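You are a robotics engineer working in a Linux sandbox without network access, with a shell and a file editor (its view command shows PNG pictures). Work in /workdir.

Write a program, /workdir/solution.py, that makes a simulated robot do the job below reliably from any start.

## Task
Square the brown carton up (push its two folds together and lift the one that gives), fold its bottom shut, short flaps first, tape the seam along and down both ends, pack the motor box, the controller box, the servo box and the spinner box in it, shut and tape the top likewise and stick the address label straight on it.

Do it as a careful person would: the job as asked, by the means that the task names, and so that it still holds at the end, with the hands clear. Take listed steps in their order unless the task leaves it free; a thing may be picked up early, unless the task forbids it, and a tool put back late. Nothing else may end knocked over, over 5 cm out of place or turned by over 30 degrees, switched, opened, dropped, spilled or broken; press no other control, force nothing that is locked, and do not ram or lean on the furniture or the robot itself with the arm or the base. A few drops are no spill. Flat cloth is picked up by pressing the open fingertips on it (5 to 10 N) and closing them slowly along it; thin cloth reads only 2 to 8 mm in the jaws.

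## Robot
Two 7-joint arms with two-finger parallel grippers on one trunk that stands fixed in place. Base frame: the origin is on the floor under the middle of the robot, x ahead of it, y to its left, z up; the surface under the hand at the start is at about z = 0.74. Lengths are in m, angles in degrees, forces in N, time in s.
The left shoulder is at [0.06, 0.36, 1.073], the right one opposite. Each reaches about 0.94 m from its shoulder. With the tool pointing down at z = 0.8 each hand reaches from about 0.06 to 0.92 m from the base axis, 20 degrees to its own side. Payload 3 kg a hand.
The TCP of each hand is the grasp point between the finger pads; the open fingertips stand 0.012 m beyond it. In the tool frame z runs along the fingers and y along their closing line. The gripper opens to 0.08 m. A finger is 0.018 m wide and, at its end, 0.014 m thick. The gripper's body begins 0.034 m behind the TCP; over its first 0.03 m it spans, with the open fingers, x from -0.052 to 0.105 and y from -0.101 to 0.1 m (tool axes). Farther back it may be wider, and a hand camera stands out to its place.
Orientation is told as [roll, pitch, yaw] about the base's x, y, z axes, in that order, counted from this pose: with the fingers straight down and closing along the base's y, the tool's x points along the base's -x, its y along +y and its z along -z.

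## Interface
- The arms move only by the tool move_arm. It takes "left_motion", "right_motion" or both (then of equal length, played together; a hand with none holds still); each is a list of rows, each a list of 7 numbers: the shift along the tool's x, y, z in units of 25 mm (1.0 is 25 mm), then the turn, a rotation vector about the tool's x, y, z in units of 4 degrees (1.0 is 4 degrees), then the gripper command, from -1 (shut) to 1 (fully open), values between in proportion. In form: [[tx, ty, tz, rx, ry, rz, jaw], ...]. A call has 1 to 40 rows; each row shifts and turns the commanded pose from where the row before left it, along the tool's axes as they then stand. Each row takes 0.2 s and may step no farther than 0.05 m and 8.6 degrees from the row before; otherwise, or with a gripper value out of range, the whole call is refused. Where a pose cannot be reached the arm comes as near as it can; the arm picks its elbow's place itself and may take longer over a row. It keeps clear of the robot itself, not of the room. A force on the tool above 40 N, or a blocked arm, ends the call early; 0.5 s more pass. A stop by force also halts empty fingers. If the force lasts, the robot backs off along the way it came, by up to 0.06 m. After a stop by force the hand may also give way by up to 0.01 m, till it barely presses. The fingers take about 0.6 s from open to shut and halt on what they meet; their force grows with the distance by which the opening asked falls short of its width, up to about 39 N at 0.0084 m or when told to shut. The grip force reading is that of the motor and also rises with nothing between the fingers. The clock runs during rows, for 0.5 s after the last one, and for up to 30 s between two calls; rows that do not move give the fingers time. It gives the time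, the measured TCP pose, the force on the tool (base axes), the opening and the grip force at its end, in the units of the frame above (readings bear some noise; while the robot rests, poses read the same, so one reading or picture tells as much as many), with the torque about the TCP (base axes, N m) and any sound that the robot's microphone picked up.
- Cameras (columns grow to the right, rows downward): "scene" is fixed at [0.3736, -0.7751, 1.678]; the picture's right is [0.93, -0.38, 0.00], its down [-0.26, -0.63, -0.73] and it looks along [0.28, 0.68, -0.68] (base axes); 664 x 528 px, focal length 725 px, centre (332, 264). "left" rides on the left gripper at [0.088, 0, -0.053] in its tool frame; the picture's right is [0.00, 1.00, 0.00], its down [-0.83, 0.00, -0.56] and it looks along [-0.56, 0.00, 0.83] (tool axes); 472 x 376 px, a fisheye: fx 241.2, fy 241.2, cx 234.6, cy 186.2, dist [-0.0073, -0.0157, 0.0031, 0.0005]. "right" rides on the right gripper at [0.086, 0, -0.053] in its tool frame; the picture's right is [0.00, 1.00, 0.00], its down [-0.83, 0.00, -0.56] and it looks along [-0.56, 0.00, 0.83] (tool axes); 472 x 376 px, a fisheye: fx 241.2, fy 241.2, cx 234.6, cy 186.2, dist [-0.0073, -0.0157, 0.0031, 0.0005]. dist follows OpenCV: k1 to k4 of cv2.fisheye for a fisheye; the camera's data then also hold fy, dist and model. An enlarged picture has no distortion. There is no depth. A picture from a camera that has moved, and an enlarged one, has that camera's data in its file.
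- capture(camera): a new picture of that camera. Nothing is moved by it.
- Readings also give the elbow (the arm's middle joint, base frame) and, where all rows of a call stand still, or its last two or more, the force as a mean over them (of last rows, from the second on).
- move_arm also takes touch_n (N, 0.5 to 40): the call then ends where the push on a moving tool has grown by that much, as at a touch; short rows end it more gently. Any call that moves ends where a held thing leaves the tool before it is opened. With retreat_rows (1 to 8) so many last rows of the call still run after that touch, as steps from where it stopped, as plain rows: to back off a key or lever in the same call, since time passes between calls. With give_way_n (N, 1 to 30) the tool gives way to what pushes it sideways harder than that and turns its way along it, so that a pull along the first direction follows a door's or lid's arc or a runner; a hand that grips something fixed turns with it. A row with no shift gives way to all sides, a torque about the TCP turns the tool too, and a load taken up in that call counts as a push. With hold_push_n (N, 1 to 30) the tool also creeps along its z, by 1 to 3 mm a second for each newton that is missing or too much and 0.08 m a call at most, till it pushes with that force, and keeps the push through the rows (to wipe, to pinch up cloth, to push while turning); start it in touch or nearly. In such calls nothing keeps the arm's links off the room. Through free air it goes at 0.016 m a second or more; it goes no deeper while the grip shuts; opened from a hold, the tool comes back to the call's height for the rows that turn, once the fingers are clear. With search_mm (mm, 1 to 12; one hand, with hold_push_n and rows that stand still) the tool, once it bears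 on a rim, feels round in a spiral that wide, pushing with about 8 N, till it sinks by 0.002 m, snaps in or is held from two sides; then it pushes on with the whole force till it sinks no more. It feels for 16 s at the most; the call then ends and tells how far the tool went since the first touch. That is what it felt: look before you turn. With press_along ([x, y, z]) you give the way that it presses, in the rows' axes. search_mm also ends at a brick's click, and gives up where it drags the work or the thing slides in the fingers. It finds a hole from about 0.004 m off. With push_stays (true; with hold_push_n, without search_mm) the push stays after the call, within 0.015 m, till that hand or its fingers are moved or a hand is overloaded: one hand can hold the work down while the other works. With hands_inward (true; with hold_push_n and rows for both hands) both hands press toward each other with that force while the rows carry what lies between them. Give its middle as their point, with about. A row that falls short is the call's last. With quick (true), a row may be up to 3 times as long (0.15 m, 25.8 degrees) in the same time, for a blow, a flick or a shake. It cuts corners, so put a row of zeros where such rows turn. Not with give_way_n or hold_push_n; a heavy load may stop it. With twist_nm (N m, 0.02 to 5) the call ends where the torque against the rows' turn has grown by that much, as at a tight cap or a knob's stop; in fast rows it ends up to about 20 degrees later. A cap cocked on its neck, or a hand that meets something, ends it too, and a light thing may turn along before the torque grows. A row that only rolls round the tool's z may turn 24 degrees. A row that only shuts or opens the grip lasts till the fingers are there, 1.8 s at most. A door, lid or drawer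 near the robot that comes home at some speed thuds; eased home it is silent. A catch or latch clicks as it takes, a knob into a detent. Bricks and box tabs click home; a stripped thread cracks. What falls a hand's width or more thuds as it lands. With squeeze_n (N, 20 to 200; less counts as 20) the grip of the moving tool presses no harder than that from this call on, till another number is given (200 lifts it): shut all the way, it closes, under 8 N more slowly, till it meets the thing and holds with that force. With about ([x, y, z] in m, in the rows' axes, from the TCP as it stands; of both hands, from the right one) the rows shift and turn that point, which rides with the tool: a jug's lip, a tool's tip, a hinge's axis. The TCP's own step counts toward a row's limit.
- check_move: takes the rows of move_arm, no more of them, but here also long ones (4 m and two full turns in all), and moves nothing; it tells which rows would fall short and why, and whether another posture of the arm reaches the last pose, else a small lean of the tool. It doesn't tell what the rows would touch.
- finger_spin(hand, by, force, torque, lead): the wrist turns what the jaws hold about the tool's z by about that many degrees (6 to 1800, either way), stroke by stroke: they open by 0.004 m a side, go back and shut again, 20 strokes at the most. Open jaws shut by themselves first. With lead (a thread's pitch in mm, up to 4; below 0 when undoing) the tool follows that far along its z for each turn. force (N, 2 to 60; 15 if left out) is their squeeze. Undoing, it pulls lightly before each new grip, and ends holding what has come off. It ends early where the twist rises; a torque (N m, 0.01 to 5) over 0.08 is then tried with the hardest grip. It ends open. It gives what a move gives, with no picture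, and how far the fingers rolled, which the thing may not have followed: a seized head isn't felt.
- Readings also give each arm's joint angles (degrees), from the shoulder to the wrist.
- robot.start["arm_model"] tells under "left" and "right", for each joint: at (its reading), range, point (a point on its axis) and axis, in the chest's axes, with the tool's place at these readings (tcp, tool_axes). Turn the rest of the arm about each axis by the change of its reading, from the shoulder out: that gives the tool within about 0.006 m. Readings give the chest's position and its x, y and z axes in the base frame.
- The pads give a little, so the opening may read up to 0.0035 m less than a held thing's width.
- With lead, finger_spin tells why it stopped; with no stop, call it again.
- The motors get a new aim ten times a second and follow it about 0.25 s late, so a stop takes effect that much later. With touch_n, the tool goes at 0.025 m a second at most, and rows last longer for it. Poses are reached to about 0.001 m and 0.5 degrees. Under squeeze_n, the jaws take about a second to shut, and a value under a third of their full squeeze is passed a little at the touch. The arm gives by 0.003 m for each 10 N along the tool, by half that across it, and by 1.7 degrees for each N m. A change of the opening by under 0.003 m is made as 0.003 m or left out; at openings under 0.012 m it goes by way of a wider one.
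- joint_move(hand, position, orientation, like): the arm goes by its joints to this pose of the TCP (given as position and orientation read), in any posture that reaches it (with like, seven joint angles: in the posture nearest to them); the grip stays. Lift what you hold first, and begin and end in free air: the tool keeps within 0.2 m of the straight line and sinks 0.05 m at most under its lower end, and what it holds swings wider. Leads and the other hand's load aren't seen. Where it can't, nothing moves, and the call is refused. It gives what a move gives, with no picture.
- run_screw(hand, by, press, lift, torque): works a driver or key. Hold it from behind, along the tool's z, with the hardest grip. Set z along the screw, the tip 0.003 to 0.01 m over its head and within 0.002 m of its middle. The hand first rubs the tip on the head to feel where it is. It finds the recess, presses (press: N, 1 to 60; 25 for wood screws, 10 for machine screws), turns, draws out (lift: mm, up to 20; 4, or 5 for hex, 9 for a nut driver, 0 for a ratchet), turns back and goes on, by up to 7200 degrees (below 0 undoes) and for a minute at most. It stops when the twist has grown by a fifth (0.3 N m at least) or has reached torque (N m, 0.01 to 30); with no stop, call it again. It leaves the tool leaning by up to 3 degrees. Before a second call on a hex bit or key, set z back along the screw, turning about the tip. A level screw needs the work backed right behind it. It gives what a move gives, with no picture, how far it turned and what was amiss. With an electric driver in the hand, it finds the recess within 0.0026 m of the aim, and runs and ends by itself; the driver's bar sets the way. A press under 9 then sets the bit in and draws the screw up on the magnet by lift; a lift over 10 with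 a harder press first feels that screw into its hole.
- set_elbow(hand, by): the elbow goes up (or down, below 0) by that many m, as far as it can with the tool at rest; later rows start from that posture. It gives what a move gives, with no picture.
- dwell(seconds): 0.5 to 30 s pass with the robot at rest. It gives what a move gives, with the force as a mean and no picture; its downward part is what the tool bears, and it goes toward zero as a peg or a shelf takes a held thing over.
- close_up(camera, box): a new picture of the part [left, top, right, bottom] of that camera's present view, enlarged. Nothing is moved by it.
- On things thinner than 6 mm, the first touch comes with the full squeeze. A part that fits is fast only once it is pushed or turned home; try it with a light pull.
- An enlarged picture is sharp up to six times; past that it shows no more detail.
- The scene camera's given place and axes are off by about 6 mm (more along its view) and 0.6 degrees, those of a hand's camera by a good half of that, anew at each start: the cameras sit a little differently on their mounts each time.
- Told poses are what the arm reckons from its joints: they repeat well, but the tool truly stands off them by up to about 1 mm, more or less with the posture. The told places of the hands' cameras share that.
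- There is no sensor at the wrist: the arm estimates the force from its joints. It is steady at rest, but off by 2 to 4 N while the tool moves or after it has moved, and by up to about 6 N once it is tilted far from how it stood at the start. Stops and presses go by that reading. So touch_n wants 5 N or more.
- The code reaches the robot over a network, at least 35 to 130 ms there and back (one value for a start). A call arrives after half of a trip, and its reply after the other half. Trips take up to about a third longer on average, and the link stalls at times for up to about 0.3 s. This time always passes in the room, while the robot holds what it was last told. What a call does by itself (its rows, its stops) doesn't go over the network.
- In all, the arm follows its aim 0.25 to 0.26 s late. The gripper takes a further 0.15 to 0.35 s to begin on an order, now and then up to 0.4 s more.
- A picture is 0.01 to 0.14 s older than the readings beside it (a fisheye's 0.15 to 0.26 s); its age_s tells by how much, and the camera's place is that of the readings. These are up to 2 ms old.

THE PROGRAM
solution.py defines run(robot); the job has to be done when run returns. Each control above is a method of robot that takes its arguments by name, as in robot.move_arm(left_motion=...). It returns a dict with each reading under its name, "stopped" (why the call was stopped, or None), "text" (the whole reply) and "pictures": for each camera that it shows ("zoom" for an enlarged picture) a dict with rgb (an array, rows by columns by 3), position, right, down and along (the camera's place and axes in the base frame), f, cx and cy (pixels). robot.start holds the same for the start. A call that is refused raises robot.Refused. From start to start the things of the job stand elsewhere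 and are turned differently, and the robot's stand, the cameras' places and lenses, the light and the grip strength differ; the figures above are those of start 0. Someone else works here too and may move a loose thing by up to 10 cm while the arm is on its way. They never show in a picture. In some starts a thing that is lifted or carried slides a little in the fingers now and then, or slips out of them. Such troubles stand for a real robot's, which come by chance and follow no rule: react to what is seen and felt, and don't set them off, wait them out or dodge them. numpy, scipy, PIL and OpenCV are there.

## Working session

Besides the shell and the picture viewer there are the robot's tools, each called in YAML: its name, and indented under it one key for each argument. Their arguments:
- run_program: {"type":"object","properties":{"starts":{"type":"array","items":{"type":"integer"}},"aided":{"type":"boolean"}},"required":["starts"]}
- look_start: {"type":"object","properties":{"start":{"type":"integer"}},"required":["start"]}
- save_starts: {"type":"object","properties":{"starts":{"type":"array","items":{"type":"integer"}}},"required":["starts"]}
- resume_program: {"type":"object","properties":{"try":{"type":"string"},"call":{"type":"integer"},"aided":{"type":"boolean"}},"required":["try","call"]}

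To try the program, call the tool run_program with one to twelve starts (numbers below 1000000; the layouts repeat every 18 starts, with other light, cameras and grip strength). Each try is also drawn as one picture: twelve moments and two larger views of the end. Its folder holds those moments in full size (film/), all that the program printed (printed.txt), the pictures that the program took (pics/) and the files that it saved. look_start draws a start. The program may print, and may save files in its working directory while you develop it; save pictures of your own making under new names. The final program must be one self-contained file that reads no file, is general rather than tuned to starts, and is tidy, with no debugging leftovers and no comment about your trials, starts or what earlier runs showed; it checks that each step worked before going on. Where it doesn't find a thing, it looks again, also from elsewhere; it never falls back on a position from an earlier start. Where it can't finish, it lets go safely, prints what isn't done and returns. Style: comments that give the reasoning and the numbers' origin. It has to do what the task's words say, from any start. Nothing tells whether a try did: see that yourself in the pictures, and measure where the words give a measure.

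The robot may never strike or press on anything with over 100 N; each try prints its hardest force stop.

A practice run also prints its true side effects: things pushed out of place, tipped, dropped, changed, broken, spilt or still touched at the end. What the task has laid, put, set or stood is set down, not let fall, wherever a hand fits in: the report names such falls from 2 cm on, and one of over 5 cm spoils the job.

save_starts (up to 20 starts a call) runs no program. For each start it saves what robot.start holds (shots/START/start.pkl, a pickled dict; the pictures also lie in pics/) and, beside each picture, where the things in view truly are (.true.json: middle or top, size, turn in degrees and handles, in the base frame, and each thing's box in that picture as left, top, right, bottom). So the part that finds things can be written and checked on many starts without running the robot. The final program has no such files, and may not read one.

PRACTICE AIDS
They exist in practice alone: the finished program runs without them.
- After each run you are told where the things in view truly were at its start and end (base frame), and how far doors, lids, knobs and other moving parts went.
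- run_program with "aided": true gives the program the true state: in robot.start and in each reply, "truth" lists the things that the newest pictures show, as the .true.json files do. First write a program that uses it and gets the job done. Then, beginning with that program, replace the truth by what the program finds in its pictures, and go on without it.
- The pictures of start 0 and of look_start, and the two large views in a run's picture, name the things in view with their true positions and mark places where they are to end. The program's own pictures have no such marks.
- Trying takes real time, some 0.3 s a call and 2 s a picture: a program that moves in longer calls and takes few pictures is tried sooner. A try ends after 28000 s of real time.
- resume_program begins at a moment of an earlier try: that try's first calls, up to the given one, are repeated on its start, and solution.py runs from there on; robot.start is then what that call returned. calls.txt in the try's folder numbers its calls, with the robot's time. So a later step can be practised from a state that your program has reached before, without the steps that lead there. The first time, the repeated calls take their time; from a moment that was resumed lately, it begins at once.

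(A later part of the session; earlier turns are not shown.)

```bash
cd /workdir; cat src/5_strokes.py
```

```text
# ======================================================================================
# Strokes: the hands' poses, each about the middle of the thing that it works on
# ======================================================================================

OUTER_LONG, OUTER_WIDE = HALF_LONG + BOARD / 2, HALF_WIDE + BOARD / 2
LOW_FOLD = -0.185     # x of the flat carton's fold that stays on the table
HINGE = 0.04          # x of the crease about which the other fold swings up,
SHORT_WALL = 0.15     # and the length of that swing's arm


def raised(pose, height):
    return shifted(pose, height * Z)


def fingertips(place, R, jaw):
    """The pose that has the middle between the fingertips at a place."""
    return Pose(place - TIP * R[:, 2], R, jaw)


def stop_pose(lean, push):
    """Left fingertips as a stop on the table, push m into the low fold, leaning away from it."""
    R = turn(Y, -lean) @ DOWN
    front, heel = R @ vec(-HALF_FINGER, 0, TIP), R @ vec(HALF_FINGER, 0, TIP)
    return Pose(vec(LOW_FOLD + push - front[0], 0, TABLE + 0.0025 - heel[2]), R, 0.03)


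def fold_pose(angle, push):
    """The open right hand astride the other fold, with the short wall raised by angle.

    The outer finger leans by 12 degrees, so that its tip hooks under the fold's edge. It
    reaches 5 mm down the edge at first, as the table allows no more, and 11 mm later."""
    R = turn(Z, 90) @ turn(X, 12) @ DOWN
    fold = vec(HINGE + SHORT_WALL * cos(angle), 0, TABLE + 0.007 + SHORT_WALL * sin(angle))
    depth = np.interp(angle, (0, 40), (0.005, 0.011))
    tip = fold - depth * vec(min(sin(12) / cos(12), cos(angle) / sin(angle)), 0, 1)
    return Pose(tip + R @ vec(0, OPEN / 2, -TIP) - push * X, R, OPEN)


def side_pose(hand, middle, half, pitch, jaw, roll=0.0):
    """A hand that points inward along y and down by pitch, its fingers' edge half from middle."""
    up = turn(Y, roll) @ Z
    R = frame(-SIDE[hand] * cos(pitch) * Y - sin(pitch) * up, up)
    return fingertips(middle + SIDE[hand] * (half + HALF_FINGER * abs(sin(pitch))) * Y, R, jaw)


# Rolling the carton between both hands about y: the height of the grip at the start, in the
# air and at the end, half the width gripped, the opening, and roll and pitch at start and end.
Roll = namedtuple('Roll', 'heights half jaw rolls pitches')
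# From lying on a long wall to standing on its top flaps, held by the short walls' middles.
STAND_UP = Roll((TABLE + OUTER_WIDE, 0.905, RIM_ON_FLAPS - WALL / 2 + 0.002), OUTER_LONG, 0.045,
                (0, 90), (22, 22))
# From there onto its taped bottom, held 20 mm toward the open top so that the hands end
# clear of the table. At the end the cameras are uppermost, and allow a pitch of 30 at most.
TURN_OVER = Roll((RIM_ON_FLAPS - WALL / 2 - 0.02, 0.92, TABLE + 0.075), OUTER_WIDE, 0.07,
                 (-180, 0), (38, 30))


def roll_pose(hand, roll, height, share, out):
    """A hand's pose after this share of a roll, out m off the wall."""
    angle, pitch = (np.interp(share, (0, 1), ends) for ends in (roll.rolls, roll.pitches))
    return side_pose(hand, height * Z, roll.half + out, pitch * cos(angle), roll.jaw, angle)


def roll_stroke(hand, roll):
    """The parts of a roll: come down, grip, lift and roll, set down, let go, leave."""
    start, air, end = roll.heights
    squeeze = -0.005   # into each wall: about 10 N, enough to carry the carton by friction
    return [[roll_pose(hand, roll, *values) for values in part] for part in (
        [(start + 0.16, 0, 0.05), (start + 0.04, 0, 0.025), (start, 0, 0.012)],
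        [(start, 0, squeeze)],
        [(air, share, squeeze) for share in np.linspace(0, 1, 31)],
        [(end, 1, squeeze)],
        [(end, 1, 0.008)],
        [(end + 0.03, 1, 0.04)])]


# Ways of the fingers over the flaps, as (inward from the crease, up from it).
# The short flaps spring back by nearly half, so they are creased right down to their walls.
SHORT_FLAP_IN = [(-0.03, 0.13), (-0.03, 0.05), (0, 0.05), (0.01, 0.047), (0.02, 0.04), (0.025, 0.03),
                 (0.025, -0.022), (0.022, -0.03), (0.005, -0.03)]
SHORT_FLAP_OUT = [(0.025, -0.02), (0.025, 0.03), (0.01, 0.13)]
LONG_FLAP_IN = [(-0.09, 0.17), (-0.08, 0.032), (-0.04, 0.034), (-0.02, 0.048), (0.005, 0.055),
                (0.022, 0.05), (0.033, 0.04), (0.04, 0.028), (0.045, 0.018), (0.05, 0.011)]
LONG_FLAP_OUT = [(0.03, 0.035), (0, 0.06), (-0.06, 0.16)]
SPREAD_IN = [(0.033, 0.13), (0.033, 0.054), (0.021, 0.054), (-0.0045, 0.049), (-0.032, 0.034),
             (-0.05, 0.018), (-0.055, 0.002)]
SPREAD_OUT = [(-0.045, 0.03), (-0.03, 0.08), (-0.07, 0.18)]


def short_flap_stroke(hand, carton, way):
    """An upright, open hand astride a short wall; the right one takes the end at +x.

    On a sheared carton the hands work toward its sharp corners, which draws it square. Where
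    spread long flaps allow it, the left hand leans out of the right forearm's way."""
    end = -SIDE[hand]
    lean = 12 if hand == 'left' and carton.long[0] < -20 else 0
    R = turn(X, -lean) @ turn(Z, 90) @ DOWN
    aside = np.clip(0.0015 * carton.shear, -0.018, 0.018)
    return at(carton.place, [fingertips(vec(end * (HALF_LONG - inward + OPEN / 2), end * aside,
                                            carton.rim - SHORT_DROP + up), R, OPEN)
                             for inward, up in way])


def long_flap_stroke(hand, carton, way):
    return at(carton.place, [side_pose(hand, (carton.rim + up) * Z, HALF_WIDE - inward, 30, 0.07)
                             for inward, up in way])


def spread_stroke(hand, carton, way):
    """The fingers' lower edge draws a long flap outward."""
    R = side_pose(hand, 0 * Z, 0, 45, OPEN).R
    return at(carton.place, [Pose(vec(0, SIDE[hand] * (HALF_WIDE - BOARD / 2 - inward), carton.rim + up)
                                  - R @ vec(-HALF_FINGER, 0, TIP), R, OPEN) for inward, up in way])


def top_of(carton):
    return carton.rim + 0.003


def hold_both_flaps(carton, height):
    """The left hand with a finger on each long flap, leaning away from the far end.

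    The fingers close in as the flaps go down, where a lighter push keeps them shut."""
    return at(carton.place, [fingertips(vec(-0.07, 0, top_of(carton) + 0.004 + height),
                                        turn(Y, -25) @ DOWN, OPEN if height > 0.02 else 0.045)])[0]


def hold_left_flap(carton, height):
    """The left hand on its own side's flap, clear of the gun's way along the seam."""
    return at(carton.place, [side_pose('left', (top_of(carton) + 0.007 + height) * Z,
                                       0.05 + max(height - 0.02, 0), 37, OPEN)])[0]


# The gun's roller as (x, up from the top), and the handle's angle: 90 is upright, 0 points to -x.
# The tape sticks where the roller presses it with 4 N or more.
# Sideways the upright gun is soft in the jaws: 14 mm into the far wall make 5 to 6 N.
FAR_WALL = OUTER_LONG + ROLLER - 0.014
GUN_READY = [(0.15, 0.1, 88), (FAR_WALL + 0.034, 0.03, 88), (FAR_WALL + 0.034, -0.046, 88)]
GUN_FAR_END = [(FAR_WALL, -0.046, 88), (FAR_WALL, -0.008, 88)]
# The roller has to be wholly above the top before it moves in, or it catches the flaps' ends.
GUN_FAR_EDGE = [(OUTER_LONG, 0.003, 88), (OUTER_LONG + 0.001, 0.013, 88),
                (OUTER_LONG - 0.008, 0.0145, 88), (OUTER_LONG - 0.008, 0.0145, 100)]
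GUN_TOP = [(x, ROLLER - 0.003, 100) for x in (OUTER_LONG - 0.008, OUTER_LONG - 0.05, 0.01 - OUTER_LONG)]
# At over 20 degrees the gun's frame would catch on the near wall.
GUN_NEAR_EDGE = [(-OUTER_LONG + 0.004, 0.019, 100), (-OUTER_LONG - 0.012, 0.016, 12),
                 (-OUTER_LONG - 0.017, 0.004, 12), (-OUTER_LONG - 0.017, -0.012, 12)]
# The blade cuts only tape that spans freely, so the gun goes on down off the wall and then tilts.
GUN_CUT = [(-OUTER_LONG - 0.016, -0.042, 25), (-OUTER_LONG - 0.016, -0.07, 35),
           (-OUTER_LONG - 0.016, -0.07, 54)]
GUN_AWAY = [(-OUTER_LONG - 0.045, -0.07, 52), (-OUTER_LONG - 0.09, 0.07, 52)]
# Spheres that cover the held gun (tool frame): handle, roll and nose.
GUN_SPHERES = vec(*[[*DOWN @ (vec(x, y, 0.769) - GUN_GRIP), radius] for x, y, radius in (
    (-0.17, -0.025, 0.02), (-0.135, -0.025, 0.02), (0.022, 0.022, 0.036), (-0.022, 0.022, 0.036),
    (0.022, -0.022, 0.036), (-0.022, -0.022, 0.036), (0.065, -0.033, 0.035), (0.098, -0.052, 0.03))])
# The roller in the tool frame, with the gun gripped as meant.
ROLLER_IN_HAND = Pose(DOWN @ (GUN_ROLLER - GUN_GRIP), np.eye(3))


def gun_stroke(carton, way, grip=ROLLER_IN_HAND):
    """The right hand's poses for a way of the roller; the gun turns about the roller."""
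    points = [way[0]]
    for a, b in zip(way, way[1:]):
        points += [*np.linspace(a, b, int(abs(b[2] - a[2]) / 4) + 2)[1:]]
    poses = []
    for x, up, angle in points:
        R = frame(Y, vec(-cos(angle), 0, sin(angle))) @ grip.R.T
        poses.append(Pose(vec(x, 0, top_of(carton) + up) - R @ grip.p, R, 0.0))
    return at(carton.place, poses)


# The gripper's body is 0.2 m long in a carton of 0.22 m, and the short flaps need 75 mm at each
# end, so the boxes go in two stacks across the middle. For each: its y there, the box that it
# goes on, whether the jaws span its length, how far from its middle toward the hand's camera
# (that is, -y) it is held, and how far the hand leans to keep that camera above the rim.
Slot = namedtuple('Slot', 'y below lengthwise offset lean')
SLOTS = {'servo box': Slot(-0.047, None, True, -0.013, 25),
         'motor box': Slot(0.03, None, False, 0.028, 15),
         'controller box': Slot(0.0255, 'motor box', False, 0.025, 15),
         'spinner box': Slot(-0.051, 'servo box', False, -0.005, 20)}
CARTON_FLOOR = TABLE + BOARD


def box_pose(slot, foot, height, jaw):
    """The hand on a box that stands at the origin, 6 mm down its sides, with the jaws along x."""
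    return Pose(vec(0, -slot.offset, foot + height - 0.006),
                frame(vec(0, -sin(slot.lean), -cos(slot.lean)), -Y), jaw)


def label_pose(x, y, z, pitch, side, jaw):
    """Fingertips at a place, one above the other, pointing along +x and down by pitch."""
    return fingertips(vec(x, y, z), frame(vec(cos(pitch), 0, -sin(pitch)), side * Y), jaw)


def peel_stroke(side):
    """Come round the label's free edge; pinch it, bent up in line with the jaws; peel it up."""
    x, z = -0.029, LABEL_Z + 0.008
    return ([label_pose(x + dx, 0, z + dz, 35, side, 0.03)
             for dx, dz in ((-0.05, 0.13), (-0.04, 0), (-0.02, -0.004), (0, -0.003))],
            [label_pose(x + dx, 0, z + dz, 35, side, 0)
             for dx, dz in ((0, 0), (-0.005, 0.01), (-0.02, 0.035), (-0.06, 0.1))])


LABEL_ASIDE = 0.04   # the leaflet shows the label on one long flap, lengthwise and centred


def stick_stroke(carton, side):
    """Swing the label down about its far end; free the fingers from it; leave."""
    def about_end(angle, radius=0.072):
        return label_pose(LABEL_LENGTH / 2 - radius * cos(angle), LABEL_ASIDE,
                          top_of(carton) + radius * sin(angle), 50, side, 0)
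    down = [raised(about_end(57), 0.09), raised(about_end(57), 0.005),
            *map(about_end, (57, 48, 40, 30, 20, 12, 9))]
    # The upper finger lifts off while the lower one, on the glue, stays and then slides back.
    opened = shifted(down[-1], 0.007 * vec(sin(50), 0, cos(50)), 0.014)
    free = [opened, shifted(opened, vec(-0.02, 0, 0.002)), shifted(opened, vec(-0.05, 0, 0.04))]
    return at(carton.place, down), at(carton.place, free)
```

```bash
cd /workdir; cat src/6_job.py
```

```text
# ======================================================================================
# The job
# ======================================================================================

# Where the flat carton can be squared and stood up, and where it can then be taped: there the
# right arm reaches past the far end, and still has room at the near end. The first is the best.
SQUARING_SITES = [vec(*site) for site in product(
    (0.44, 0.42, 0.46, 0.48, 0.5), (-0.15, -0.13, -0.17, -0.11, -0.19, -0.09, -0.21, -0.07, -0.05, -0.03),
    (-90, -84, -96))]
TAPING_SITES = [vec(*site) for site in product(
    (0.59, 0.58, 0.6), (-0.02, -0.03, -0.01, -0.04, 0.0, -0.05, -0.06), (-11, -14, -8))]
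ROOM = 0.012   # kept between a working hand and other things
# Nothing is slid over the table's near edge toward the robot's base.
NEAR_EDGE = upright_block(-0.33, 0, 0, (1, 2, 0.2))


def footprint(half_x, half_y, heights):
    """Points (as spheres of radius 0) that fill a rectangle, at each of the heights."""
    xs, ys = (np.linspace(-half, half, int(2 * half / 0.03) + 2) for half in (half_x, half_y))
    return vec(*product(xs, ys, heights, [0]))


def spheres_at(place, spheres):
    return carried(spheres, Pose(vec(*place[:2], 0), turn(Z, place[2])))


def both(stroke, *arguments):
    return {hand: stroke(hand, *arguments) for hand in SIDE}


def opened_on(site):
    """The carton as it lies after being squared at a site: it springs back by some 10 degrees."""
    return Carton(vec(*placed(vec(HINGE - OUTER_LONG + 0.012, 0, 0), site)[:2], site[2]),
                  None, 10, (0, 0), (0, 0))


def roll_strokes(roll, carton):
    """Both hands' strokes for a roll, part by part. A lying carton is held by its short walls."""
    place = carton.place + vec(0, 0, 90 if carton.rim is None else 0)
    parts = zip(*[roll_stroke(hand, roll) for hand in SIDE])
    return [{hand: at(place, poses) for hand, poses in zip(SIDE, part)} for part in parts]


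def joined(parts):
    return {hand: [pose for part in parts for pose in part[hand]] for hand in SIDE}


class Job:
    """The steps of the job. Each begins by looking, so that it can be tried again."""

    def __init__(self, robot):
        self.arms = Arms(robot)
        self.eyes = Eyes(self.arms)
        self.carton = None                 # the opened carton as last measured
        self.reserved = np.empty((0, 4))   # spheres that the work at the chosen sites sweeps
        self.packed = []

    # ---- looking round ----

    def survey(self):
        arms, eyes = self.arms, self.eyes
        pictures = eyes.sweep()
        eyes.find_wall(pictures[2])
        eyes.find_leaflet(pictures[1:])
        for name in ('flat', 'gun', 'label', *BOXES):
            match, place = eyes.spot(name, pictures)
            if match > 0.5:
                eyes.enter(name, place)
        eyes.forget('unseen high')
        for hand, names in (('right', ['gun']), ('left', ['label', *BOXES])):
            arms.park(OTHER[hand])
            eyes.calibrate(hand, eyes.locate('flat', hand))
            for name in names:
                eyes.locate(name, hand)
        eyes.forget('unseen')

    # ---- making room ----

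    def choose_site(self, sites, needs, workable):
        """Take the roomiest of the sites that the arms can work at, and clear it of boxes.

        needs holds the spheres that the work sweeps, about the origin."""
        arms = self.arms

        def boxes_in_way(spheres):
            return [name for name in BOXES if name in arms.room
                    and clearance([arms.room[name]], spheres[:, :3], spheres[:, 3]) < ROOM]

        def worth(site):
            spheres = spheres_at(site, needs)
            return (min(arms.gap(spheres, ('table', 'carton', *BOXES)), 2 * ROOM)
                    - ROOM / 2 * len(boxes_in_way(spheres))
                    - 0.03 * np.linalg.norm((site - sites[0]) * vec(2, 1, 0.004)))
        for site in sorted(sites, key=worth, reverse=True)[:20]:
            spheres = spheres_at(site, needs)
            if arms.gap(spheres, ('table', 'carton', *BOXES)) > 0 and workable(site) > 0.25:
                self.reserved = spheres
                for name in boxes_in_way(spheres):
                    self.move_aside(name)
                return site
        raise Trouble('there is no room to work on the carton')

    def plan_slide(self, spheres, start, goals, name):
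        """The shortest of some random ways over the table to any goal, as a list of places."""
        blocks = self.arms.blocks(('table', name)) + [NEAR_EDGE]
        random, ways = self.arms.random, []
        for attempt in range(600):
            goal = goals[random.integers(len(goals))].copy()
            goal[2] = start[2] + wrap(goal[2] - start[2])
            stops = start + (goal - start) * np.sort(random.uniform(0, 1, (2, 3)), 0)
            stops[:, :2] += random.normal(0, min(attempt * 0.002, 0.07), (2, 2))
            corners = [start, *(stops if attempt else []), goal]
            way = np.vstack([np.linspace(a, b, int(np.abs((b - a) / (0.015, 0.015, 4)).max()) + 2)[1:]
                             for a, b in zip(corners, corners[1:])])
            centres = np.array([placed(spheres[:, :3], place) for place in [start, *way]])
            gaps = clearance(blocks, centres, spheres[:, 3])
            travel = np.r_[0, np.linalg.norm(np.diff(centres, axis=0), axis=-1).mean(1).cumsum()]
            # Near a tight start or goal it is enough to draw away steadily.
            needed = np.minimum(gaps[0] + 0.1 * travel, gaps[-1] + 0.1 * (travel[-1] - travel))
            if (gaps > needed.clip(max=ROOM) - 0.002).all():
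                ways.append((travel[-1], way))
            if len(ways) == 12 or (ways and len(goals) == 1 and attempt == 0):
                break
        if not ways:
            raise Trouble(f'there is no free way to slide the {name}')
        return min(ways, key=lambda found: found[0])[1]

    def reach_for_slide(self, name, outline, start, goals, grips):
        """Bring the handiest of the grips (hand, pose on the thing) over it, ready to slide it."""
        arms, options = self.arms, []
        for hand, grip in grips:
            way = self.plan_slide(np.vstack([outline, arms.swept(hand, [grip])]), start, goals, name)
            stroke = at(start, [raised(grip, 0.09), grip]) + [at(place, [grip])[0] for place in way]
            options.append((arms.choose(hand, stroke, [name], alone=True)[0], hand, stroke, way[-1]))
            if options[-1][0] > 0.6:
                break
        _, hand, stroke, goal = max(options, key=lambda option: option[0])
        if arms.choose(hand, stroke, [name])[0] < 0.5:
            arms.park(OTHER[hand])
        arms.begin(hand, stroke, [name])
        return hand, stroke, goal

    def drag(self, hand, stroke, force):
        """Press the fingertips on a thing and take it along."""
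        arms = self.arms
        arms.go(hand, raised(stroke[1], 0.02))
        arms.go(hand, raised(stroke[1], 0.003), step=0.006)
        arms.press(hand, -Z, force, 0.02)
        depth = arms.aim[hand].p[2] - stroke[1].p[2]
        arms.go(hand, *[raised(pose, depth) for pose in stroke[2:]])
        arms.nudge(hand, 0.09 * Z)

    def move_aside(self, name):
        """Slide a box to a free spot on the left hand's side."""
        arms, eyes = self.arms, self.eyes
        start = eyes.locate(name, 'left')
        width, length, height = eyes.sizes[name]
        blocks = arms.blocks(('table', name))

        def room(place):
            centre = vec(*place[:2], TABLE + 0.02)
            to_work = sphere_gap(centre[None], vec(0), self.reserved[:, :3], self.reserved[:, 3])
            return min(clearance(blocks, centre[None], 0), to_work + 0.02, 0.11)
        spots = [vec(x, y, start[2]) for x, y in product(np.arange(0.38, 0.75, 0.03),
                                                         np.arange(0.12, 0.45, 0.03))]
        spots.sort(key=lambda spot: 0.05 * np.linalg.norm(spot - start) - room(spot))
        grips = [('left', fingertips((TABLE + height) * Z, turn(Z, yaw) @ DOWN, length - 0.028))
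                 for yaw in (0, 180)]
        hand, stroke, goal = self.reach_for_slide(
            name, footprint(width / 2, length / 2, [TABLE + height / 2]), start, spots[:6], grips)
        if not eyes.unmoved(hand, cuboid(arms.room[name]), BOXES[name].colour, 0.005):
            raise Trouble(f'the {name} has been moved')
        self.drag(hand, stroke, 6)
        eyes.enter(name, goal)
        eyes.locate(name, hand)

    # ---- squaring the carton up ----

    def bring_flat(self):
        """Slide the flat carton to where both hands can work on it. Returns its place there."""
        arms, eyes = self.arms, self.eyes
        place = eyes.locate('flat', 'right')
        outline = footprint(*FLAT_HALF, [TABLE + 0.006])
        rolling = joined(roll_strokes(STAND_UP, opened_on(vec(0, 0, 0))))
        needs = np.vstack([outline, arms.swept('left', [stop_pose(4, -0.01), stop_pose(32, -0.01)]),
                           arms.swept('right', [fold_pose(2, -0.015), fold_pose(20, 0)]),
                           *[arms.swept(hand, rolling[hand][::3]) for hand in SIDE]])
        site = self.choose_site(SQUARING_SITES, needs, lambda site: arms.choose_both(
            joined(roll_strokes(STAND_UP, opened_on(site))), ('carton', *BOXES))[0])
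        grips = [(hand, fingertips((TABLE + 0.0115) * Z, turn(Z, yaw) @ DOWN, OPEN))
                 for hand in ('right', 'left') for yaw in (90, -90)]
        for _ in range(6):
            if np.linalg.norm(place[:2] - site[:2]) < 0.01 and abs(wrap(place[2] - site[2])) < 2.5:
                return place
            hand, stroke, goal = self.reach_for_slide('carton', outline, place, [site], grips)
            if eyes.unmoved(hand, placed(FLAT, place), 'card', 0.008):
                self.drag(hand, stroke, 9)
                eyes.enter('flat', goal)
            place = eyes.locate('flat', hand)
        raise Trouble('the flat carton does not follow the hand')

    def square_up(self):
        arms, eyes = self.arms, self.eyes
        place = self.bring_flat()

        def hands(lean, angle, push):
            return {'left': at(place, [stop_pose(lean, push)]), 'right': at(place, [fold_pose(angle, push)])}
        near = hands(4, 2, -0.012)
        over, close = ({hand: [raised(near[hand][0], height)] for hand in SIDE} for height in (0.11, 0.02))
        arms.begin_both(joined([over, near, hands(4, 30, 0), hands(32, 83, 0)]), ['carton'])
        if not eyes.unmoved('right', placed(FLAT, place), 'card', 0.004):
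            raise Trouble('the flat carton has been moved')
        arms.move(close)
        arms.move(near, step=0.01)
        # The folds give at about 25 N; the robot stops at 40 N. Each mm of push adds some 2 N.
        push = 0.01
        for _ in range(4):
            arms.move(hands(4, 2, push), step=0.003)
            squeeze = (arms.force('right') - arms.force('left')) @ turn(Z, place[2]) @ X / 2
            if squeeze > 28.5:
                break
            push += min((30.5 - squeeze) / 2000, 0.005)
        # Once the walls part, little push is needed, and the stop has to lean out of their way.
        arms.move(joined([hands(np.clip(angle - 40, 4, 32), angle, np.interp(angle, (6, 24), (push, 0.007)))
                          for angle in (5, 8, 15, 20, 30, 45, 60, 70, 83)]), step=0.01, swing=3)
        # The right hand now bears on the fold and holds the carton down while the stop leaves.
        stop = arms.aim['left']
        away = turn(Z, place[2]) @ -X
        arms.go('left', shifted(stop, 0.01 * away + 0.01 * Z), step=0.005)
        arms.go('left', *at(place, [raised(stop_pose(0, -0.07), 0.09), raised(stop_pose(0, -0.13), 0.2)]))
        # The creases spring back by some 50 degrees, so they are bent that far past square.
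        ready = arms.aim['right']

        def swung(angle):
            return shifted(ready, SHORT_WALL * ((cos(83) - cos(angle)) * away + (sin(angle) - sin(83)) * Z))
        arms.go('right', *map(swung, (90, 100, 110, 120, 130)), step=0.01)
        arms.wait(1)
        arms.go('right', *[raised(swung(angle), 0.004) for angle in (120, 110, 100, 90)],
                shifted(swung(90), -0.03 * away + 0.07 * Z), step=0.012)
        del eyes.places['flat']
        self.look_at_carton(opened_on(place))

    def look_at_carton(self, expected=None):
        self.carton = self.eyes.locate_carton(expected or self.carton)
        return self.carton

    def roll_over(self, roll, result):
        """Take the carton between both hands, roll it in the air and set it down again."""
        arms = self.arms
        parts = roll_strokes(roll, self.carton)
        arms.begin_both(joined(parts), ['carton'])
        for part, step in zip(parts, (0.025, 0.003, 0.02, 0.01, 0.003, 0.02)):
            arms.move(part, step=step, swing=6)
        self.look_at_carton(result)

    def stand_up(self):
        self.roll_over(STAND_UP, self.carton._replace(rim=RIM_ON_FLAPS))

    def turn_over(self):
        self.roll_over(TURN_OVER, Carton(self.carton.place, RIM_ON_BOTTOM, 0, (0, 0), (0, 0)))

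    def bring_to_taping_site(self):
        """Pinch a long flap and lead the standing carton round till its seam points ahead."""
        arms = self.arms
        upright = Carton(vec(0, 0, 0), RIM_ON_BOTTOM, 0, (0, 0), (-45, -45))
        outline = footprint(OUTER_LONG, OUTER_WIDE, [TABLE + 0.01, TABLE + 0.07])
        rolling = joined(roll_strokes(TURN_OVER, upright))
        taping = gun_stroke(upright, GUN_READY + GUN_FAR_END + GUN_FAR_EDGE + GUN_NEAR_EDGE + GUN_CUT)
        needs = np.vstack([outline, arms.swept('right', taping[::3]),
                           *[carried(GUN_SPHERES, pose) for pose in taping[:4]],
                           *[arms.swept(hand, rolling[hand][::3] + rolling[hand][-3:]
                                        + short_flap_stroke(hand, upright, SHORT_FLAP_IN)) for hand in SIDE]])
        site = self.choose_site(TAPING_SITES, needs, lambda site: arms.choose(
            'right', at(site, taping), ('carton', *BOXES), alone=True)[0])
        for _ in range(4):
            carton = self.carton
            if np.linalg.norm(carton.place[:2] - site[:2]) < 0.008 and abs(carton.place[2] - site[2]) < 2.5:
                return
            reach = FLAP - 0.015
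            grip = Pose(vec(0, OUTER_WIDE - reach * sin(carton.long[0]), carton.rim + reach), DOWN, 0.05)
            hand, stroke, goal = self.reach_for_slide('carton', outline, carton.place, [site], [('left', grip)])
            arms.go(hand, stroke[1], step=0.02)
            arms.jaws(hand, 0)
            arms.go(hand, *[pose._replace(jaw=0) for pose in stroke[2:]])
            arms.jaws(hand, 0.05)
            arms.nudge(hand, 0.07 * Z)
            self.look_at_carton(carton._replace(place=goal))
        raise Trouble('the carton does not follow the hand')

    # ---- flaps ----

    def work_flaps(self, stroke, way_in, way_out, hold=0.0):
        """Both hands at once, so that their pushes cancel and the light carton stays put."""
        arms = self.arms
        arms.begin_both(both(stroke, self.carton, way_in + way_out), ['carton'])
        arms.move(both(stroke, self.carton, way_in[1:2]), step=0.025)
        arms.move(both(stroke, self.carton, way_in[2:]), step=0.008)
        if hold:
            arms.wait(hold)
        arms.move(both(stroke, self.carton, way_out), step=0.015)

    def fold_short_flaps(self):
        self.work_flaps(short_flap_stroke, SHORT_FLAP_IN, SHORT_FLAP_OUT, hold=3)
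        self.look_at_carton(self.carton._replace(shear=0, short=(98, 98)))

    def fold_long_flaps(self):
        self.work_flaps(long_flap_stroke, LONG_FLAP_IN, LONG_FLAP_OUT)
        self.look_at_carton(self.carton._replace(long=(40, 40)))

    def spread_long_flaps(self):
        self.work_flaps(spread_stroke, SPREAD_IN, SPREAD_OUT)
        self.look_at_carton(self.carton._replace(long=(-43, -43)))

    # ---- tape ----

    def take_gun(self):
        arms, eyes = self.arms, self.eyes
        place = eyes.locate('gun', 'right')
        grip = Pose(GUN_GRIP, DOWN, 0.06)
        stroke = at(place, [raised(grip, 0.1), grip, raised(grip, 0.22)])
        arms.begin('right', stroke, ['gun'])
        if not eyes.unmoved('right', placed(GUN_RED[:6], place), 'red', 0.004):
            raise Trouble('the gun has been moved')
        arms.go('right', raised(stroke[1], 0.035))
        arms.go('right', stroke[1], step=0.01)
        arms.jaws('right', 0)
        eyes.glance('right')
        if not 0.017 < arms.width('right') < 0.026:
            raise Trouble('the gun is not in the hand')
        arms.load['right'] = GUN_SPHERES
        eyes.forget('gun')
        arms.nudge('right', 0.22 * Z, step=0.02)
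        eyes.glance('right')

    def return_gun(self):
        arms, eyes = self.arms, self.eyes
        place = eyes.places['gun']
        grip = at(place, [Pose(GUN_GRIP, DOWN, 0)])[0]
        arms.begin('right', [raised(grip, 0.15), grip])
        eyes.glance('right')
        arms.go('right', raised(grip, 0.02), step=0.025)
        arms.go('right', grip, step=0.005)
        arms.jaws('right', 0.06)
        arms.load['right'] = np.empty((0, 4))
        eyes.enter('gun', place)
        arms.nudge('right', 0.12 * Z)

    def tape(self):
        """One strip: up the far wall, along the seam toward the robot, down the near wall."""
        arms, eyes = self.arms, self.eyes
        self.take_gun()
        carton = self.carton
        ahead = turn(Z, carton.place[2]) @ X
        first = gun_stroke(carton, GUN_READY + GUN_FAR_END + GUN_FAR_EDGE + GUN_TOP[:2])
        second = gun_stroke(carton, GUN_TOP[1:] + GUN_NEAR_EDGE + GUN_CUT + GUN_AWAY)
        holding = ([hold_both_flaps(carton, 0.12)] + [hold_both_flaps(carton, 0)] * (len(first) - 1)
                   + [hold_left_flap(carton, 0)] * len(second))
        arms.begin_both({'left': holding, 'right': first + second}, ['carton'])
        eyes.glance('right')
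        arms.go('left', hold_both_flaps(carton, 0.06))
        arms.go('left', hold_both_flaps(carton, 0.021), hold_both_flaps(carton, 0.01), step=0.006)
        arms.wait(0.5)
        arms.go('left', hold_both_flaps(carton, -0.005), step=0.005)
        eyes.enter_carton(carton._replace(long=(90, 90)))

        def lead(way, **options):
            arms.go('right', *gun_stroke(carton, way), **options)
        lead(GUN_READY, step=0.02)
        lead(GUN_FAR_END[:1], step=0.006)
        lead(GUN_FAR_END, step=0.006)
        lead(GUN_FAR_EDGE, step=0.005)
        lead(GUN_TOP[:1], step=0.008)
        lead(GUN_TOP[:2], step=0.008)
        # The tape now holds the flaps, and the left hand gets out of the gun's way.
        arms.go('left', hold_both_flaps(carton, 0.04), hold_left_flap(carton, 0.05), hold_left_flap(carton, 0.015))
        arms.go('left', hold_left_flap(carton, -0.004), step=0.005)
        lead(GUN_TOP[2:], step=0.015)
        lead(GUN_NEAR_EDGE, step=0.02)
        # This wall is stiff against the level gun: over 10 N would shove the carton, so the
        # robot holds the push at 7 N while the roller goes down.
        along = [float(v) for v in arms.aim['right'].R.T @ ahead]
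        arms.go('right', *[arms.aim['right']] * 6, hold_push_n=7, press_along=along)
        arms.nudge('right', -0.03 * Z, step=0.004, hold_push_n=7, press_along=along)
        eyes.glance('right')
        arms.nudge('right', -0.005 * ahead)
        pose = arms.aim['right']
        roller = (pose.p + pose.R @ ROLLER_IN_HAND.p - vec(*carton.place[:2], 0)) @ ahead
        lead([(roller, -0.042, 12)] + [(roller, up, angle) for _, up, angle in GUN_CUT], step=0.01, swing=3)
        lead(GUN_AWAY[:1], step=0.005)
        lead(GUN_AWAY[1:], step=0.012)
        arms.go('left', hold_left_flap(carton, 0.1), step=0.02)
        self.return_gun()
        self.look_at_carton(carton._replace(long=(90, 90)))

    # ---- packing ----

    def pack(self, name):
        arms, eyes = self.arms, self.eyes
        slot = SLOTS[name]
        arms.park('right')
        place = eyes.locate(name, 'left')
        width, length, height = eyes.sizes[name]
        span = length if slot.lengthwise else width
        grip = box_pose(slot, TABLE, height, min(span + 0.02, OPEN))
        options = []
        for quarter in range(4):
            if width == length or quarter % 2 == slot.lengthwise:
                stroke = at(place + vec(0, 0, 90 * quarter), [raised(grip, 0.08), grip, raised(grip, 0.15)])
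                gap = arms.gap(arms.swept('left', stroke[:2]), ('table', name))
                options.append((min(arms.choose('left', stroke, [name])[0], gap / ROOM), stroke))
        merit, stroke = max(options, key=lambda option: option[0])
        if merit < 0.3:
            self.move_aside(name)
            raise Trouble(f'the {name} had to be moved before it could be gripped')
        arms.begin('left', stroke, [name])
        if not eyes.unmoved('left', cuboid(arms.room[name]), BOXES[name].colour, 0.004):
            raise Trouble(f'the {name} has been moved')
        arms.go('left', raised(stroke[1], 0.03))
        arms.go('left', stroke[1], step=0.008)
        arms.jaws('left', 0, squeeze_n=25)
        eyes.glance('left')
        if abs(arms.width('left') - span) > 0.005:
            raise Trouble(f'the {name} is not in the hand')
        body = footprint(span / 2, (width + length - span) / 2, [TABLE, TABLE + height])
        arms.load['left'] = np.column_stack([(body[:, :3] - grip.p) @ grip.R, body[:, 3] + 0.005])
        eyes.forget(name)
        arms.nudge('left', 0.15 * Z, step=0.025)

        carton = self.carton
        foot = CARTON_FLOOR + (eyes.sizes[slot.below][2] if slot.below else 0)
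        final = shifted(box_pose(slot, foot, height, 0), slot.y * Y)
        # It passes the rim 7 mm nearer the middle, where nothing is in its way yet.
        inward = -0.007 * np.sign(slot.y) * Y
        above = shifted(final, inward + (carton.rim + FLAP + 0.03 - foot) * Z)
        inside = shifted(final, inward + (carton.rim - 0.013 - foot) * Z)
        stroke = at(carton.place, [above, inside, raised(final, carton.rim - 0.016 - foot), raised(final, 0.006)])
        arms.begin('left', stroke, ['carton'])
        eyes.glance('left')
        arms.go('left', stroke[1], step=0.02)
        arms.go('left', stroke[2], step=0.004)
        arms.go('left', stroke[3], step=0.01)
        arms.press('left', -Z, 5, 0.016)
        arms.jaws('left', min(span + 0.016, OPEN))
        arms.load['left'] = np.empty((0, 4))
        arms.go('left', stroke[0]._replace(jaw=None), step=0.02)
        eyes.glance('left')
        self.packed.append(name)

    # ---- the label ----

    def stick_label(self):
        arms, eyes = self.arms, self.eyes
        arms.park('right')
        place = eyes.locate('label', 'left')
        options = []
        for side in (1, -1):
            approach, peel = (at(place, part) for part in peel_stroke(side))
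            gap = arms.gap(arms.swept('left', approach), ('label', 'feeder'))
            merit = min(arms.choose('left', approach + peel, ['label'])[0], gap / ROOM,
                        arms.choose('left', sum(stick_stroke(self.carton, side), []), ['carton'])[0])
            options.append((merit, side, approach, peel))
        _, side, approach, peel = max(options, key=lambda option: option[0])
        arms.begin('left', approach + peel, ['label'])
        arms.go('left', *approach[1:3], step=0.02)
        eyes.glance('left')
        arms.go('left', approach[3], step=0.005)
        arms.go('left', peel[0], squeeze_n=200)
        arms.wait(1.2)
        arms.go('left', peel[1], step=0.003)
        arms.go('left', *peel[2:], step=0.006)
        eyes.glance('left')
        arms.load['left'] = np.column_stack([
            (vec([0, 0, -0.02], [0, 0, -0.05]) + TIP * peel[-1].R[:, 2]) @ peel[-1].R, [0.035, 0.035]])
        eyes.forget('label')

        down, free = stick_stroke(self.carton, side)
        arms.begin('left', down + free, ['carton'])
        arms.go('left', down[1], step=0.02)
        eyes.glance('left')
        arms.go('left', *down[2:], step=0.005)
        arms.load['left'] = np.empty((0, 4))
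        arms.go('left', free[0])
        arms.wait(1)
        arms.go('left', free[1], step=0.004)
        arms.go('left', free[2], step=0.01)

    def press_label(self):
        arms, carton = self.arms, self.carton
        spots = at(carton.place, [fingertips(vec(x, LABEL_ASIDE, top_of(carton)), DOWN, 0.02)
                                  for x in (0.03, 0, -0.03)])
        arms.begin('left', [raised(spots[0], 0.06)] + spots, ['carton'])
        for spot in spots:
            arms.go('left', raised(spot, 0.015))
            arms.go('left', raised(spot, 0.003), step=0.006)
            arms.press('left', -Z, 9, 0.015)
            arms.nudge('left', 0.02 * Z, step=0.01)
        arms.nudge('left', 0.06 * Z)
        self.eyes.look('left', vec(*carton.place[:2], top_of(carton)), 0.15, 0.26)

    def hands_clear(self):
        for hand in SIDE:
            self.arms.park(hand)

    def steps(self):
        """The job in its order, as (what it is called, how it is done)."""
        return [('look round', self.survey),
                ('square the carton up', self.square_up),
                ('stand it up', self.stand_up),
                ("fold the bottom's short flaps", self.fold_short_flaps),
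                ('turn it to the gun', self.bring_to_taping_site),
                ("fold the bottom's long flaps", self.fold_long_flaps),
                ('tape the bottom', self.tape),
                ('turn it over', self.turn_over),
                ('spread the top flaps', self.spread_long_flaps),
                *[(f'pack the {name}', lambda name=name: self.pack(name)) for name in SLOTS],
                ('look at the packed carton', self.look_at_carton),
                ("fold the top's short flaps", self.fold_short_flaps),
                ("fold the top's long flaps", self.fold_long_flaps),
                ('tape the top', self.tape),
                ('stick the label on', self.stick_label),
                ('press the label down', self.press_label),
                ('take the hands clear', self.hands_clear)]
```

```bash
cd /workdir; cat src/dev.py devrun.py go.sh build.sh lg.sh off.py
```

```text
# ---------------- development hooks (not part of the final file) ----------------
import pickle, base64, time as _time, traceback
np.set_printoptions(precision=4,suppress=True,linewidth=200)
_log=open('log.txt','w')
def print(*a): _log.write(' '.join(str(x) for x in a)+'\n'); _log.flush()
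class DEV: n=0; truth={}; known={}; verbose=False; old={}; shots=[]; tag=''; base=0
def _angtxt():
    d={''.join(w[0] for w in n[13:].replace('back','kack').split()[:2]):round(t['now']) for n,t in sorted(DEV.truth.items()) if 'now' in t}
    d.update({'C':f"{','.join(str(round(x*1000)) for x in t['centre'])},y{t['yaw']:.0f},t{t['tilt']}" for n,t in DEV.truth.items() if n=='brown carton'})
    old=DEV.old; DEV.old={**old,**d}
    return ' '.join(f'{k}={v}' for k,v in d.items() if old.get(k,0)!=v and k not in('kw','rw'))
_call=Arms.call
def _logged(s,control,**a):
    DEV.n+=1
    try: r=_call(s,control,**a)
    except Exception as e:
        print(f'[{DEV.n}] {control} REFUSED',str(e)[:300]); raise
    if 'truth' in r: DEV.truth={t['name']:t for t in r['truth']}; DEV.known.update(DEV.truth)
    if control in('capture','close_up'):
        for d in r['pictures'].values():
            h=a['camera']; d=dict(d); d['rgb']=cv2.imencode('.png',d['rgb'])[1]
            with open('shots.pkl','ab') as f: pickle.dump(dict(n=DEV.n,tag=DEV.tag,hand=h,data=d,pose=tuple(s.pose(h)) if h in SIDE else None,truth=dict(DEV.truth)),f)
        return r
    f=lambda v,d=0:','.join(f'{x:.{d}f}' for x in v)
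    hs=[h for h in SIDE if h+'_motion' in a or a.get('hand')==h]
    extra=[l[:200] for l in r['text'].split('\n') if not l.startswith(('time_s','left_','right_','chest','left joints allow','right joints allow','hardest press','stops so far','stopped in'))]
    t=f"[{DEV.n}]{control[0]}"+''.join(f" {h[0].upper()} {f(s.pose(h).p*1000)} F{f(s.force(h))} w{s.width(h)*1000:.0f}"+(f" q{f(s.joints(h))}" if control=='joint_move' or r['stopped'] else '') for h in hs)
    print(('' if extra or r['stopped'] else '  ')+t,('STOP '+r['stopped'][:200]) if r['stopped'] else '',*extra,'|',_angtxt())
    return r
Arms.call=_logged
def dev_start(robot):
    DEV.truth={t['name']:t for t in robot.start.get('truth',[])}; DEV.known.update(DEV.truth)
TRUE={'flat':'brown carton','gun':'red tape gun','label':'address label'}
def true_place(n):
    t=DEV.known.get(TRUE.get(n,n))
    if not t: return None
    y=t['yaw']+(90 if n=='label' else 0); c=vec(*t['centre'])+turn(Z,y)@{'flat':vec(0.075,0,0),'gun':vec(0.035,0.007,0)}.get(n,vec(0,0,0))
    return vec(c[0],c[1],y)
_spot=Eyes.spot
def _spot2(s,n,pics,*a):
    m,x=_spot(s,n,pics,*a); t=true_place(n)
    print(f'spot {n} {m:.2f}','' if x is None else x.round(3),'' if x is None or t is None else f"err {(x[0]-t[0])*1000:.1f},{(x[1]-t[1])*1000:.1f},{wrap(x[2]-t[2],90 if 'box' in n else 360):.1f}")
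    return m,x
Eyes.spot=_spot2
def _true_carton():
    k=DEV.known; g=lambda n:k.get('brown carton '+n,{}).get('now',np.nan)
    f,b=k.get('brown carton'),k.get('brown carton back wall')
    if not f or not b: return None
    return (vec(*f['centre'])+vec(*b['centre']))/2,f['yaw'],g('left wall'),[round(g(f'{w} {e} flap')) for e in('bottom','top') for w in('right','left','back','front') if not np.isnan(g(f'{w} {e} flap'))]
_measure=Eyes.measure
def _measure2(s,*a,**k):
    m,c=_measure(s,*a,**k); t=_true_carton()
    print(f'carton {m:.2f}',c.place.round(3),f'sh{c.shear:.0f}',np.round(c.short),np.round(c.long),'' if t is None else f"err {(c.place[0]-t[0][0])*1000:.1f},{(c.place[1]-t[0][1])*1000:.1f},{wrap(c.place[2]-t[1],180):.1f} true lw{t[2]:.0f} {t[3]}")
    return m,c
Eyes.measure=_measure2
_unm=Eyes.unmoved
def _unm2(s,*a):
    r=_unm(s,*a)
    if not r: print('MOVED?',a[0],a[2])
    return r
Eyes.unmoved=_unm2
# dev driver: STOP = index of the last step to run; RESUME = pickled state (base64) or None
def _state(job,i):
    a,e=job.arms,job.eyes
    d=dict(i=i,n=DEV.n,known=DEV.known,job={k:v for k,v in job.__dict__.items() if k not in('arms','eyes')},
           arms={k:v for k,v in a.__dict__.items() if k not in('robot','reading')},
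           eyes={k:v for k,v in e.__dict__.items() if k not in('arms','first')},
           first={h:({k:v for k,v in p.data.items() if k!='rgb'},p.tool) for h,p in e.first.items()})
    def plain(o):
        if isinstance(o,tuple) and hasattr(o,'_fields'): return ('__nt__',type(o).__name__,[plain(x) for x in o])
        if isinstance(o,dict): return {k:plain(v) for k,v in o.items()}
        if isinstance(o,(list,tuple)): return type(o)(plain(x) for x in o)
        return o
    import zlib
    open(f'state_{i:02d}.b64','w').write(base64.b64encode(zlib.compress(pickle.dumps(plain(d)))).decode())
def _restore(robot,text):
    import zlib
    def rich(o):
        if isinstance(o,tuple) and len(o)==3 and isinstance(o[0],str) and o[0]=='__nt__': return globals()[o[1]](*[rich(x) for x in o[2]])
        if isinstance(o,dict): return {k:rich(v) for k,v in o.items()}
        if isinstance(o,(list,tuple)): return type(o)(rich(x) for x in o)
        return o
    d=rich(pickle.loads(zlib.decompress(base64.b64decode(text))))
    job=Job.__new__(Job); a=job.arms=Arms.__new__(Arms); e=job.eyes=Eyes.__new__(Eyes)
    for k,v in globals().get('DEFAULTS',{}).items(): setattr({'job':job,'arms':a,'eyes':e}[k.split('.')[0]],k.split('.')[1],v)
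    job.__dict__.update(d['job']); a.__dict__.update(d['arms']); e.__dict__.update(d['eyes'])
    a.robot=robot; a.reading=robot.start; e.arms=a
    e.first={h:Picture({**data,'rgb':np.zeros((376,472,3))},tool,np.zeros(6),np.ones(3)) for h,(data,tool) in d['first'].items()}
    DEV.n=d['n']; DEV.known=d['known']
    return job,d['i']
def run(robot):
    job,first=_restore(robot,RESUME) if RESUME else (Job(robot),0)
    dev_start(robot); t0=_time.time()
    for i,(what,step) in enumerate(job.steps()):
        if i<first: continue
        _state(job,i)
        if i>STOP: break
        DEV.tag=what; print(f'== {i} {what} (after call {DEV.n}, t={job.arms.reading["time_s"]}, real {_time.time()-t0:.0f})')
        try: job.attempt(step) if hasattr(job,'attempt') else step()
        except Exception as t:
            print('FAILED',repr(t),'' if isinstance(t,Trouble) else traceback.format_exc()[-900:])
            if hasattr(job,'let_go'): job.let_go()
            break
        if i==0:
            pickle.dump(DEV.known,open('known0.pkl','wb')); print('wall',round(job.arms.room['left wall'].centre[1]-0.1,3))
            for h in SIDE: print('mount',h,job.eyes.mount[h]*[1e3,1e3,1e3,1,1,1])
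    pickle.dump(DEV.known,open('known.pkl','wb'))
    print('END',DEV.n,job.arms.reading['time_s'],f'real {_time.time()-t0:.0f}')
#!/bin/bash
# go.sh STOP [run-prefix step] : dev build that runs up to step STOP, optionally from the saved state before a step of a run
cd /workdir
if [ -n "$2" ]; then d=$(ls -d runs/${2}* | tail -1); f=$d/state_$(printf %02d $3).b64; R="'$(cat $f)'"
python3 -c "
import pickle,zlib,base64; print('resume', '$(basename $d)', 'call', pickle.loads(zlib.decompress(base64.b64decode(open('$f').read())))['n'])"; else R=None; fi
(echo "STOP=$1; RESUME=$R"; cat devrun.py) > /tmp/extra.py; ./build.sh /tmp/extra.py
#!/bin/bash
# build.sh [extra.py] : dev build (src parts + dev hooks + extra); build.sh final : the plain file
cd /workdir
if [ "$1" = final ]; then cat src/[0-9]*.py > solution.py; else cat src/[0-9]*.py src/dev.py $1 > solution.py; fi
python3 -m py_compile solution.py
#!/bin/bash
# lg.sh [run-prefix] [-v]: log of a run (newest by default); without -v only notable lines
cd /workdir; d=$(ls -d runs/${1}* | tail -1); echo "== $d"
if [ "$2" = -v ]; then cut -c1-230 $d/log.txt; else grep -v '^  \[' $d/log.txt | cut -c1-230; fi; tail -8 $d/printed.txt | cut -c1-200
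# offline helpers: exec the src parts, load pictures
import glob,pickle,json,os,time
for f in sorted(glob.glob('/workdir/src/[0-9]*.py')): exec(compile(open(f).read(),f,'exec'))
np.set_printoptions(precision=4,suppress=True,linewidth=200)
from lay import layout
def white_of(rgb):
    g=np.asarray(rgb,float)[40:240,90:380].reshape(-1,3); g=g[g.mean(1)>np.median(g.mean(1))]; return np.median(g,0)
def start_pics(i):
    s=pickle.load(open(f'/workdir/shots/{i}/start.pkl','rb')); out={}
    for h in SIDE:
        R=Rotation.from_euler('xyz',s[h+'_orientation'],degrees=True).as_matrix()@DOWN
        out[h]=Picture(s['pictures'][h],Pose(vec(*s[h+'_position']),R,0.08),np.zeros(6),white_of(s['pictures'][h]['rgb']))
    return out
def shots(run):
    out=[]
    with open(sorted(glob.glob(f'/workdir/runs/{run}*'))[0]+'/shots.pkl','rb') as f:
        while True:
            try: s=pickle.load(f)
            except EOFError: return out
            s['data']['rgb']=cv2.imdecode(s['data']['rgb'],1); out.append(s)
def overlay(p,*faces,mask=None,k=2):
    im=cv2.resize(np.ascontiguousarray(p.data['rgb'][...,::-1]),None,fx=k,fy=k,interpolation=cv2.INTER_CUBIC)
    if mask is not None: cv2.drawContours(im,[(o*k+k//2) for o in outlines(mask)],-1,(255,0,255),1)
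    cv2.drawContours(im,[o*k for o in outlines(p.seen)],-1,(255,255,0),1)
    for F in faces:
        for f in p.project(F): cv2.polylines(im,[(((f+0.5)*k-0.5).clip(-3000,3000)*16).astype(np.int32)],True,(0,255,0),1,cv2.LINE_AA,4)
    return im
def sheet(ims,cols,scale=1,out='/workdir/v/a.png'):
    H=max(i.shape[0] for i in ims); W=max(i.shape[1] for i in ims)
    ims=[cv2.copyMakeBorder(i,0,H-i.shape[0],0,W-i.shape[1],0) for i in ims]; ims+=[ims[0]*0]*(-len(ims)%cols)
    im=np.vstack([np.hstack(ims[k:k+cols]) for k in range(0,len(ims),cols)])
    cv2.imwrite(out,cv2.resize(im,None,fx=scale,fy=scale,interpolation=cv2.INTER_AREA))
class FA:
    def __init__(s): s.room={}
def fake_eyes():
    e=Eyes.__new__(Eyes); e.arms=FA(); e.places={}; e.sizes={n:b.size for n,b in BOXES.items()}; return e
def run_pics(run,mounts=True):
    "shots of a run as Pictures (with the mounts that its log reports)"
    d=sorted(glob.glob(f'/workdir/runs/{run}*'))[0]; mount={h:np.zeros(6) for h in SIDE}
    for l in open(d+'/log.txt'):
        if l.startswith('mount') and mounts: mount[l.split()[1]]=np.array(l[l.index('[')+1:l.index(']')].split(),float)*[1e-3,1e-3,1e-3,1,1,1]
    white={h:white_of(cv2.imread(glob.glob(f'/workdir/runs/*_start{d.split("start")[-1]}/pics/000_{h}.png')[0])[...,::-1]) for h in SIDE}
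    S=shots(run)
    for s in S:
        if s['hand'] in SIDE: s['pic']=Picture(s['data'],Pose(*s['pose']),mount[s['hand']],white[s['hand']])
    return S
TRUE={'flat':'brown carton','gun':'red tape gun','label':'address label'}
def true_place(T,n):
    t=T.get(TRUE.get(n,n))
    if not t: return None
    y=t['yaw']+(90 if n=='label' else 0); c=vec(*t['centre'])+turn(Z,y)@{'flat':vec(0.075,0,0),'gun':vec(0.035,0.007,0)}.get(n,vec(0,0,0))
    return vec(c[0],c[1],y)
def true_carton(T,rim):
    f,b=T['brown carton'],T['brown carton back wall']; g=lambda n:T.get('brown carton '+n,{}).get('now',0)
    c=(vec(*f['centre'])+vec(*b['centre']))/2; e='bottom' if rim==RIM_ON_FLAPS else 'top'
    return Carton(vec(c[0],c[1],f['yaw']),rim,90-g('left wall'),(g(f'right {e} flap'),g(f'left {e} flap')),(g(f'back {e} flap'),g(f'front {e} flap')))
```

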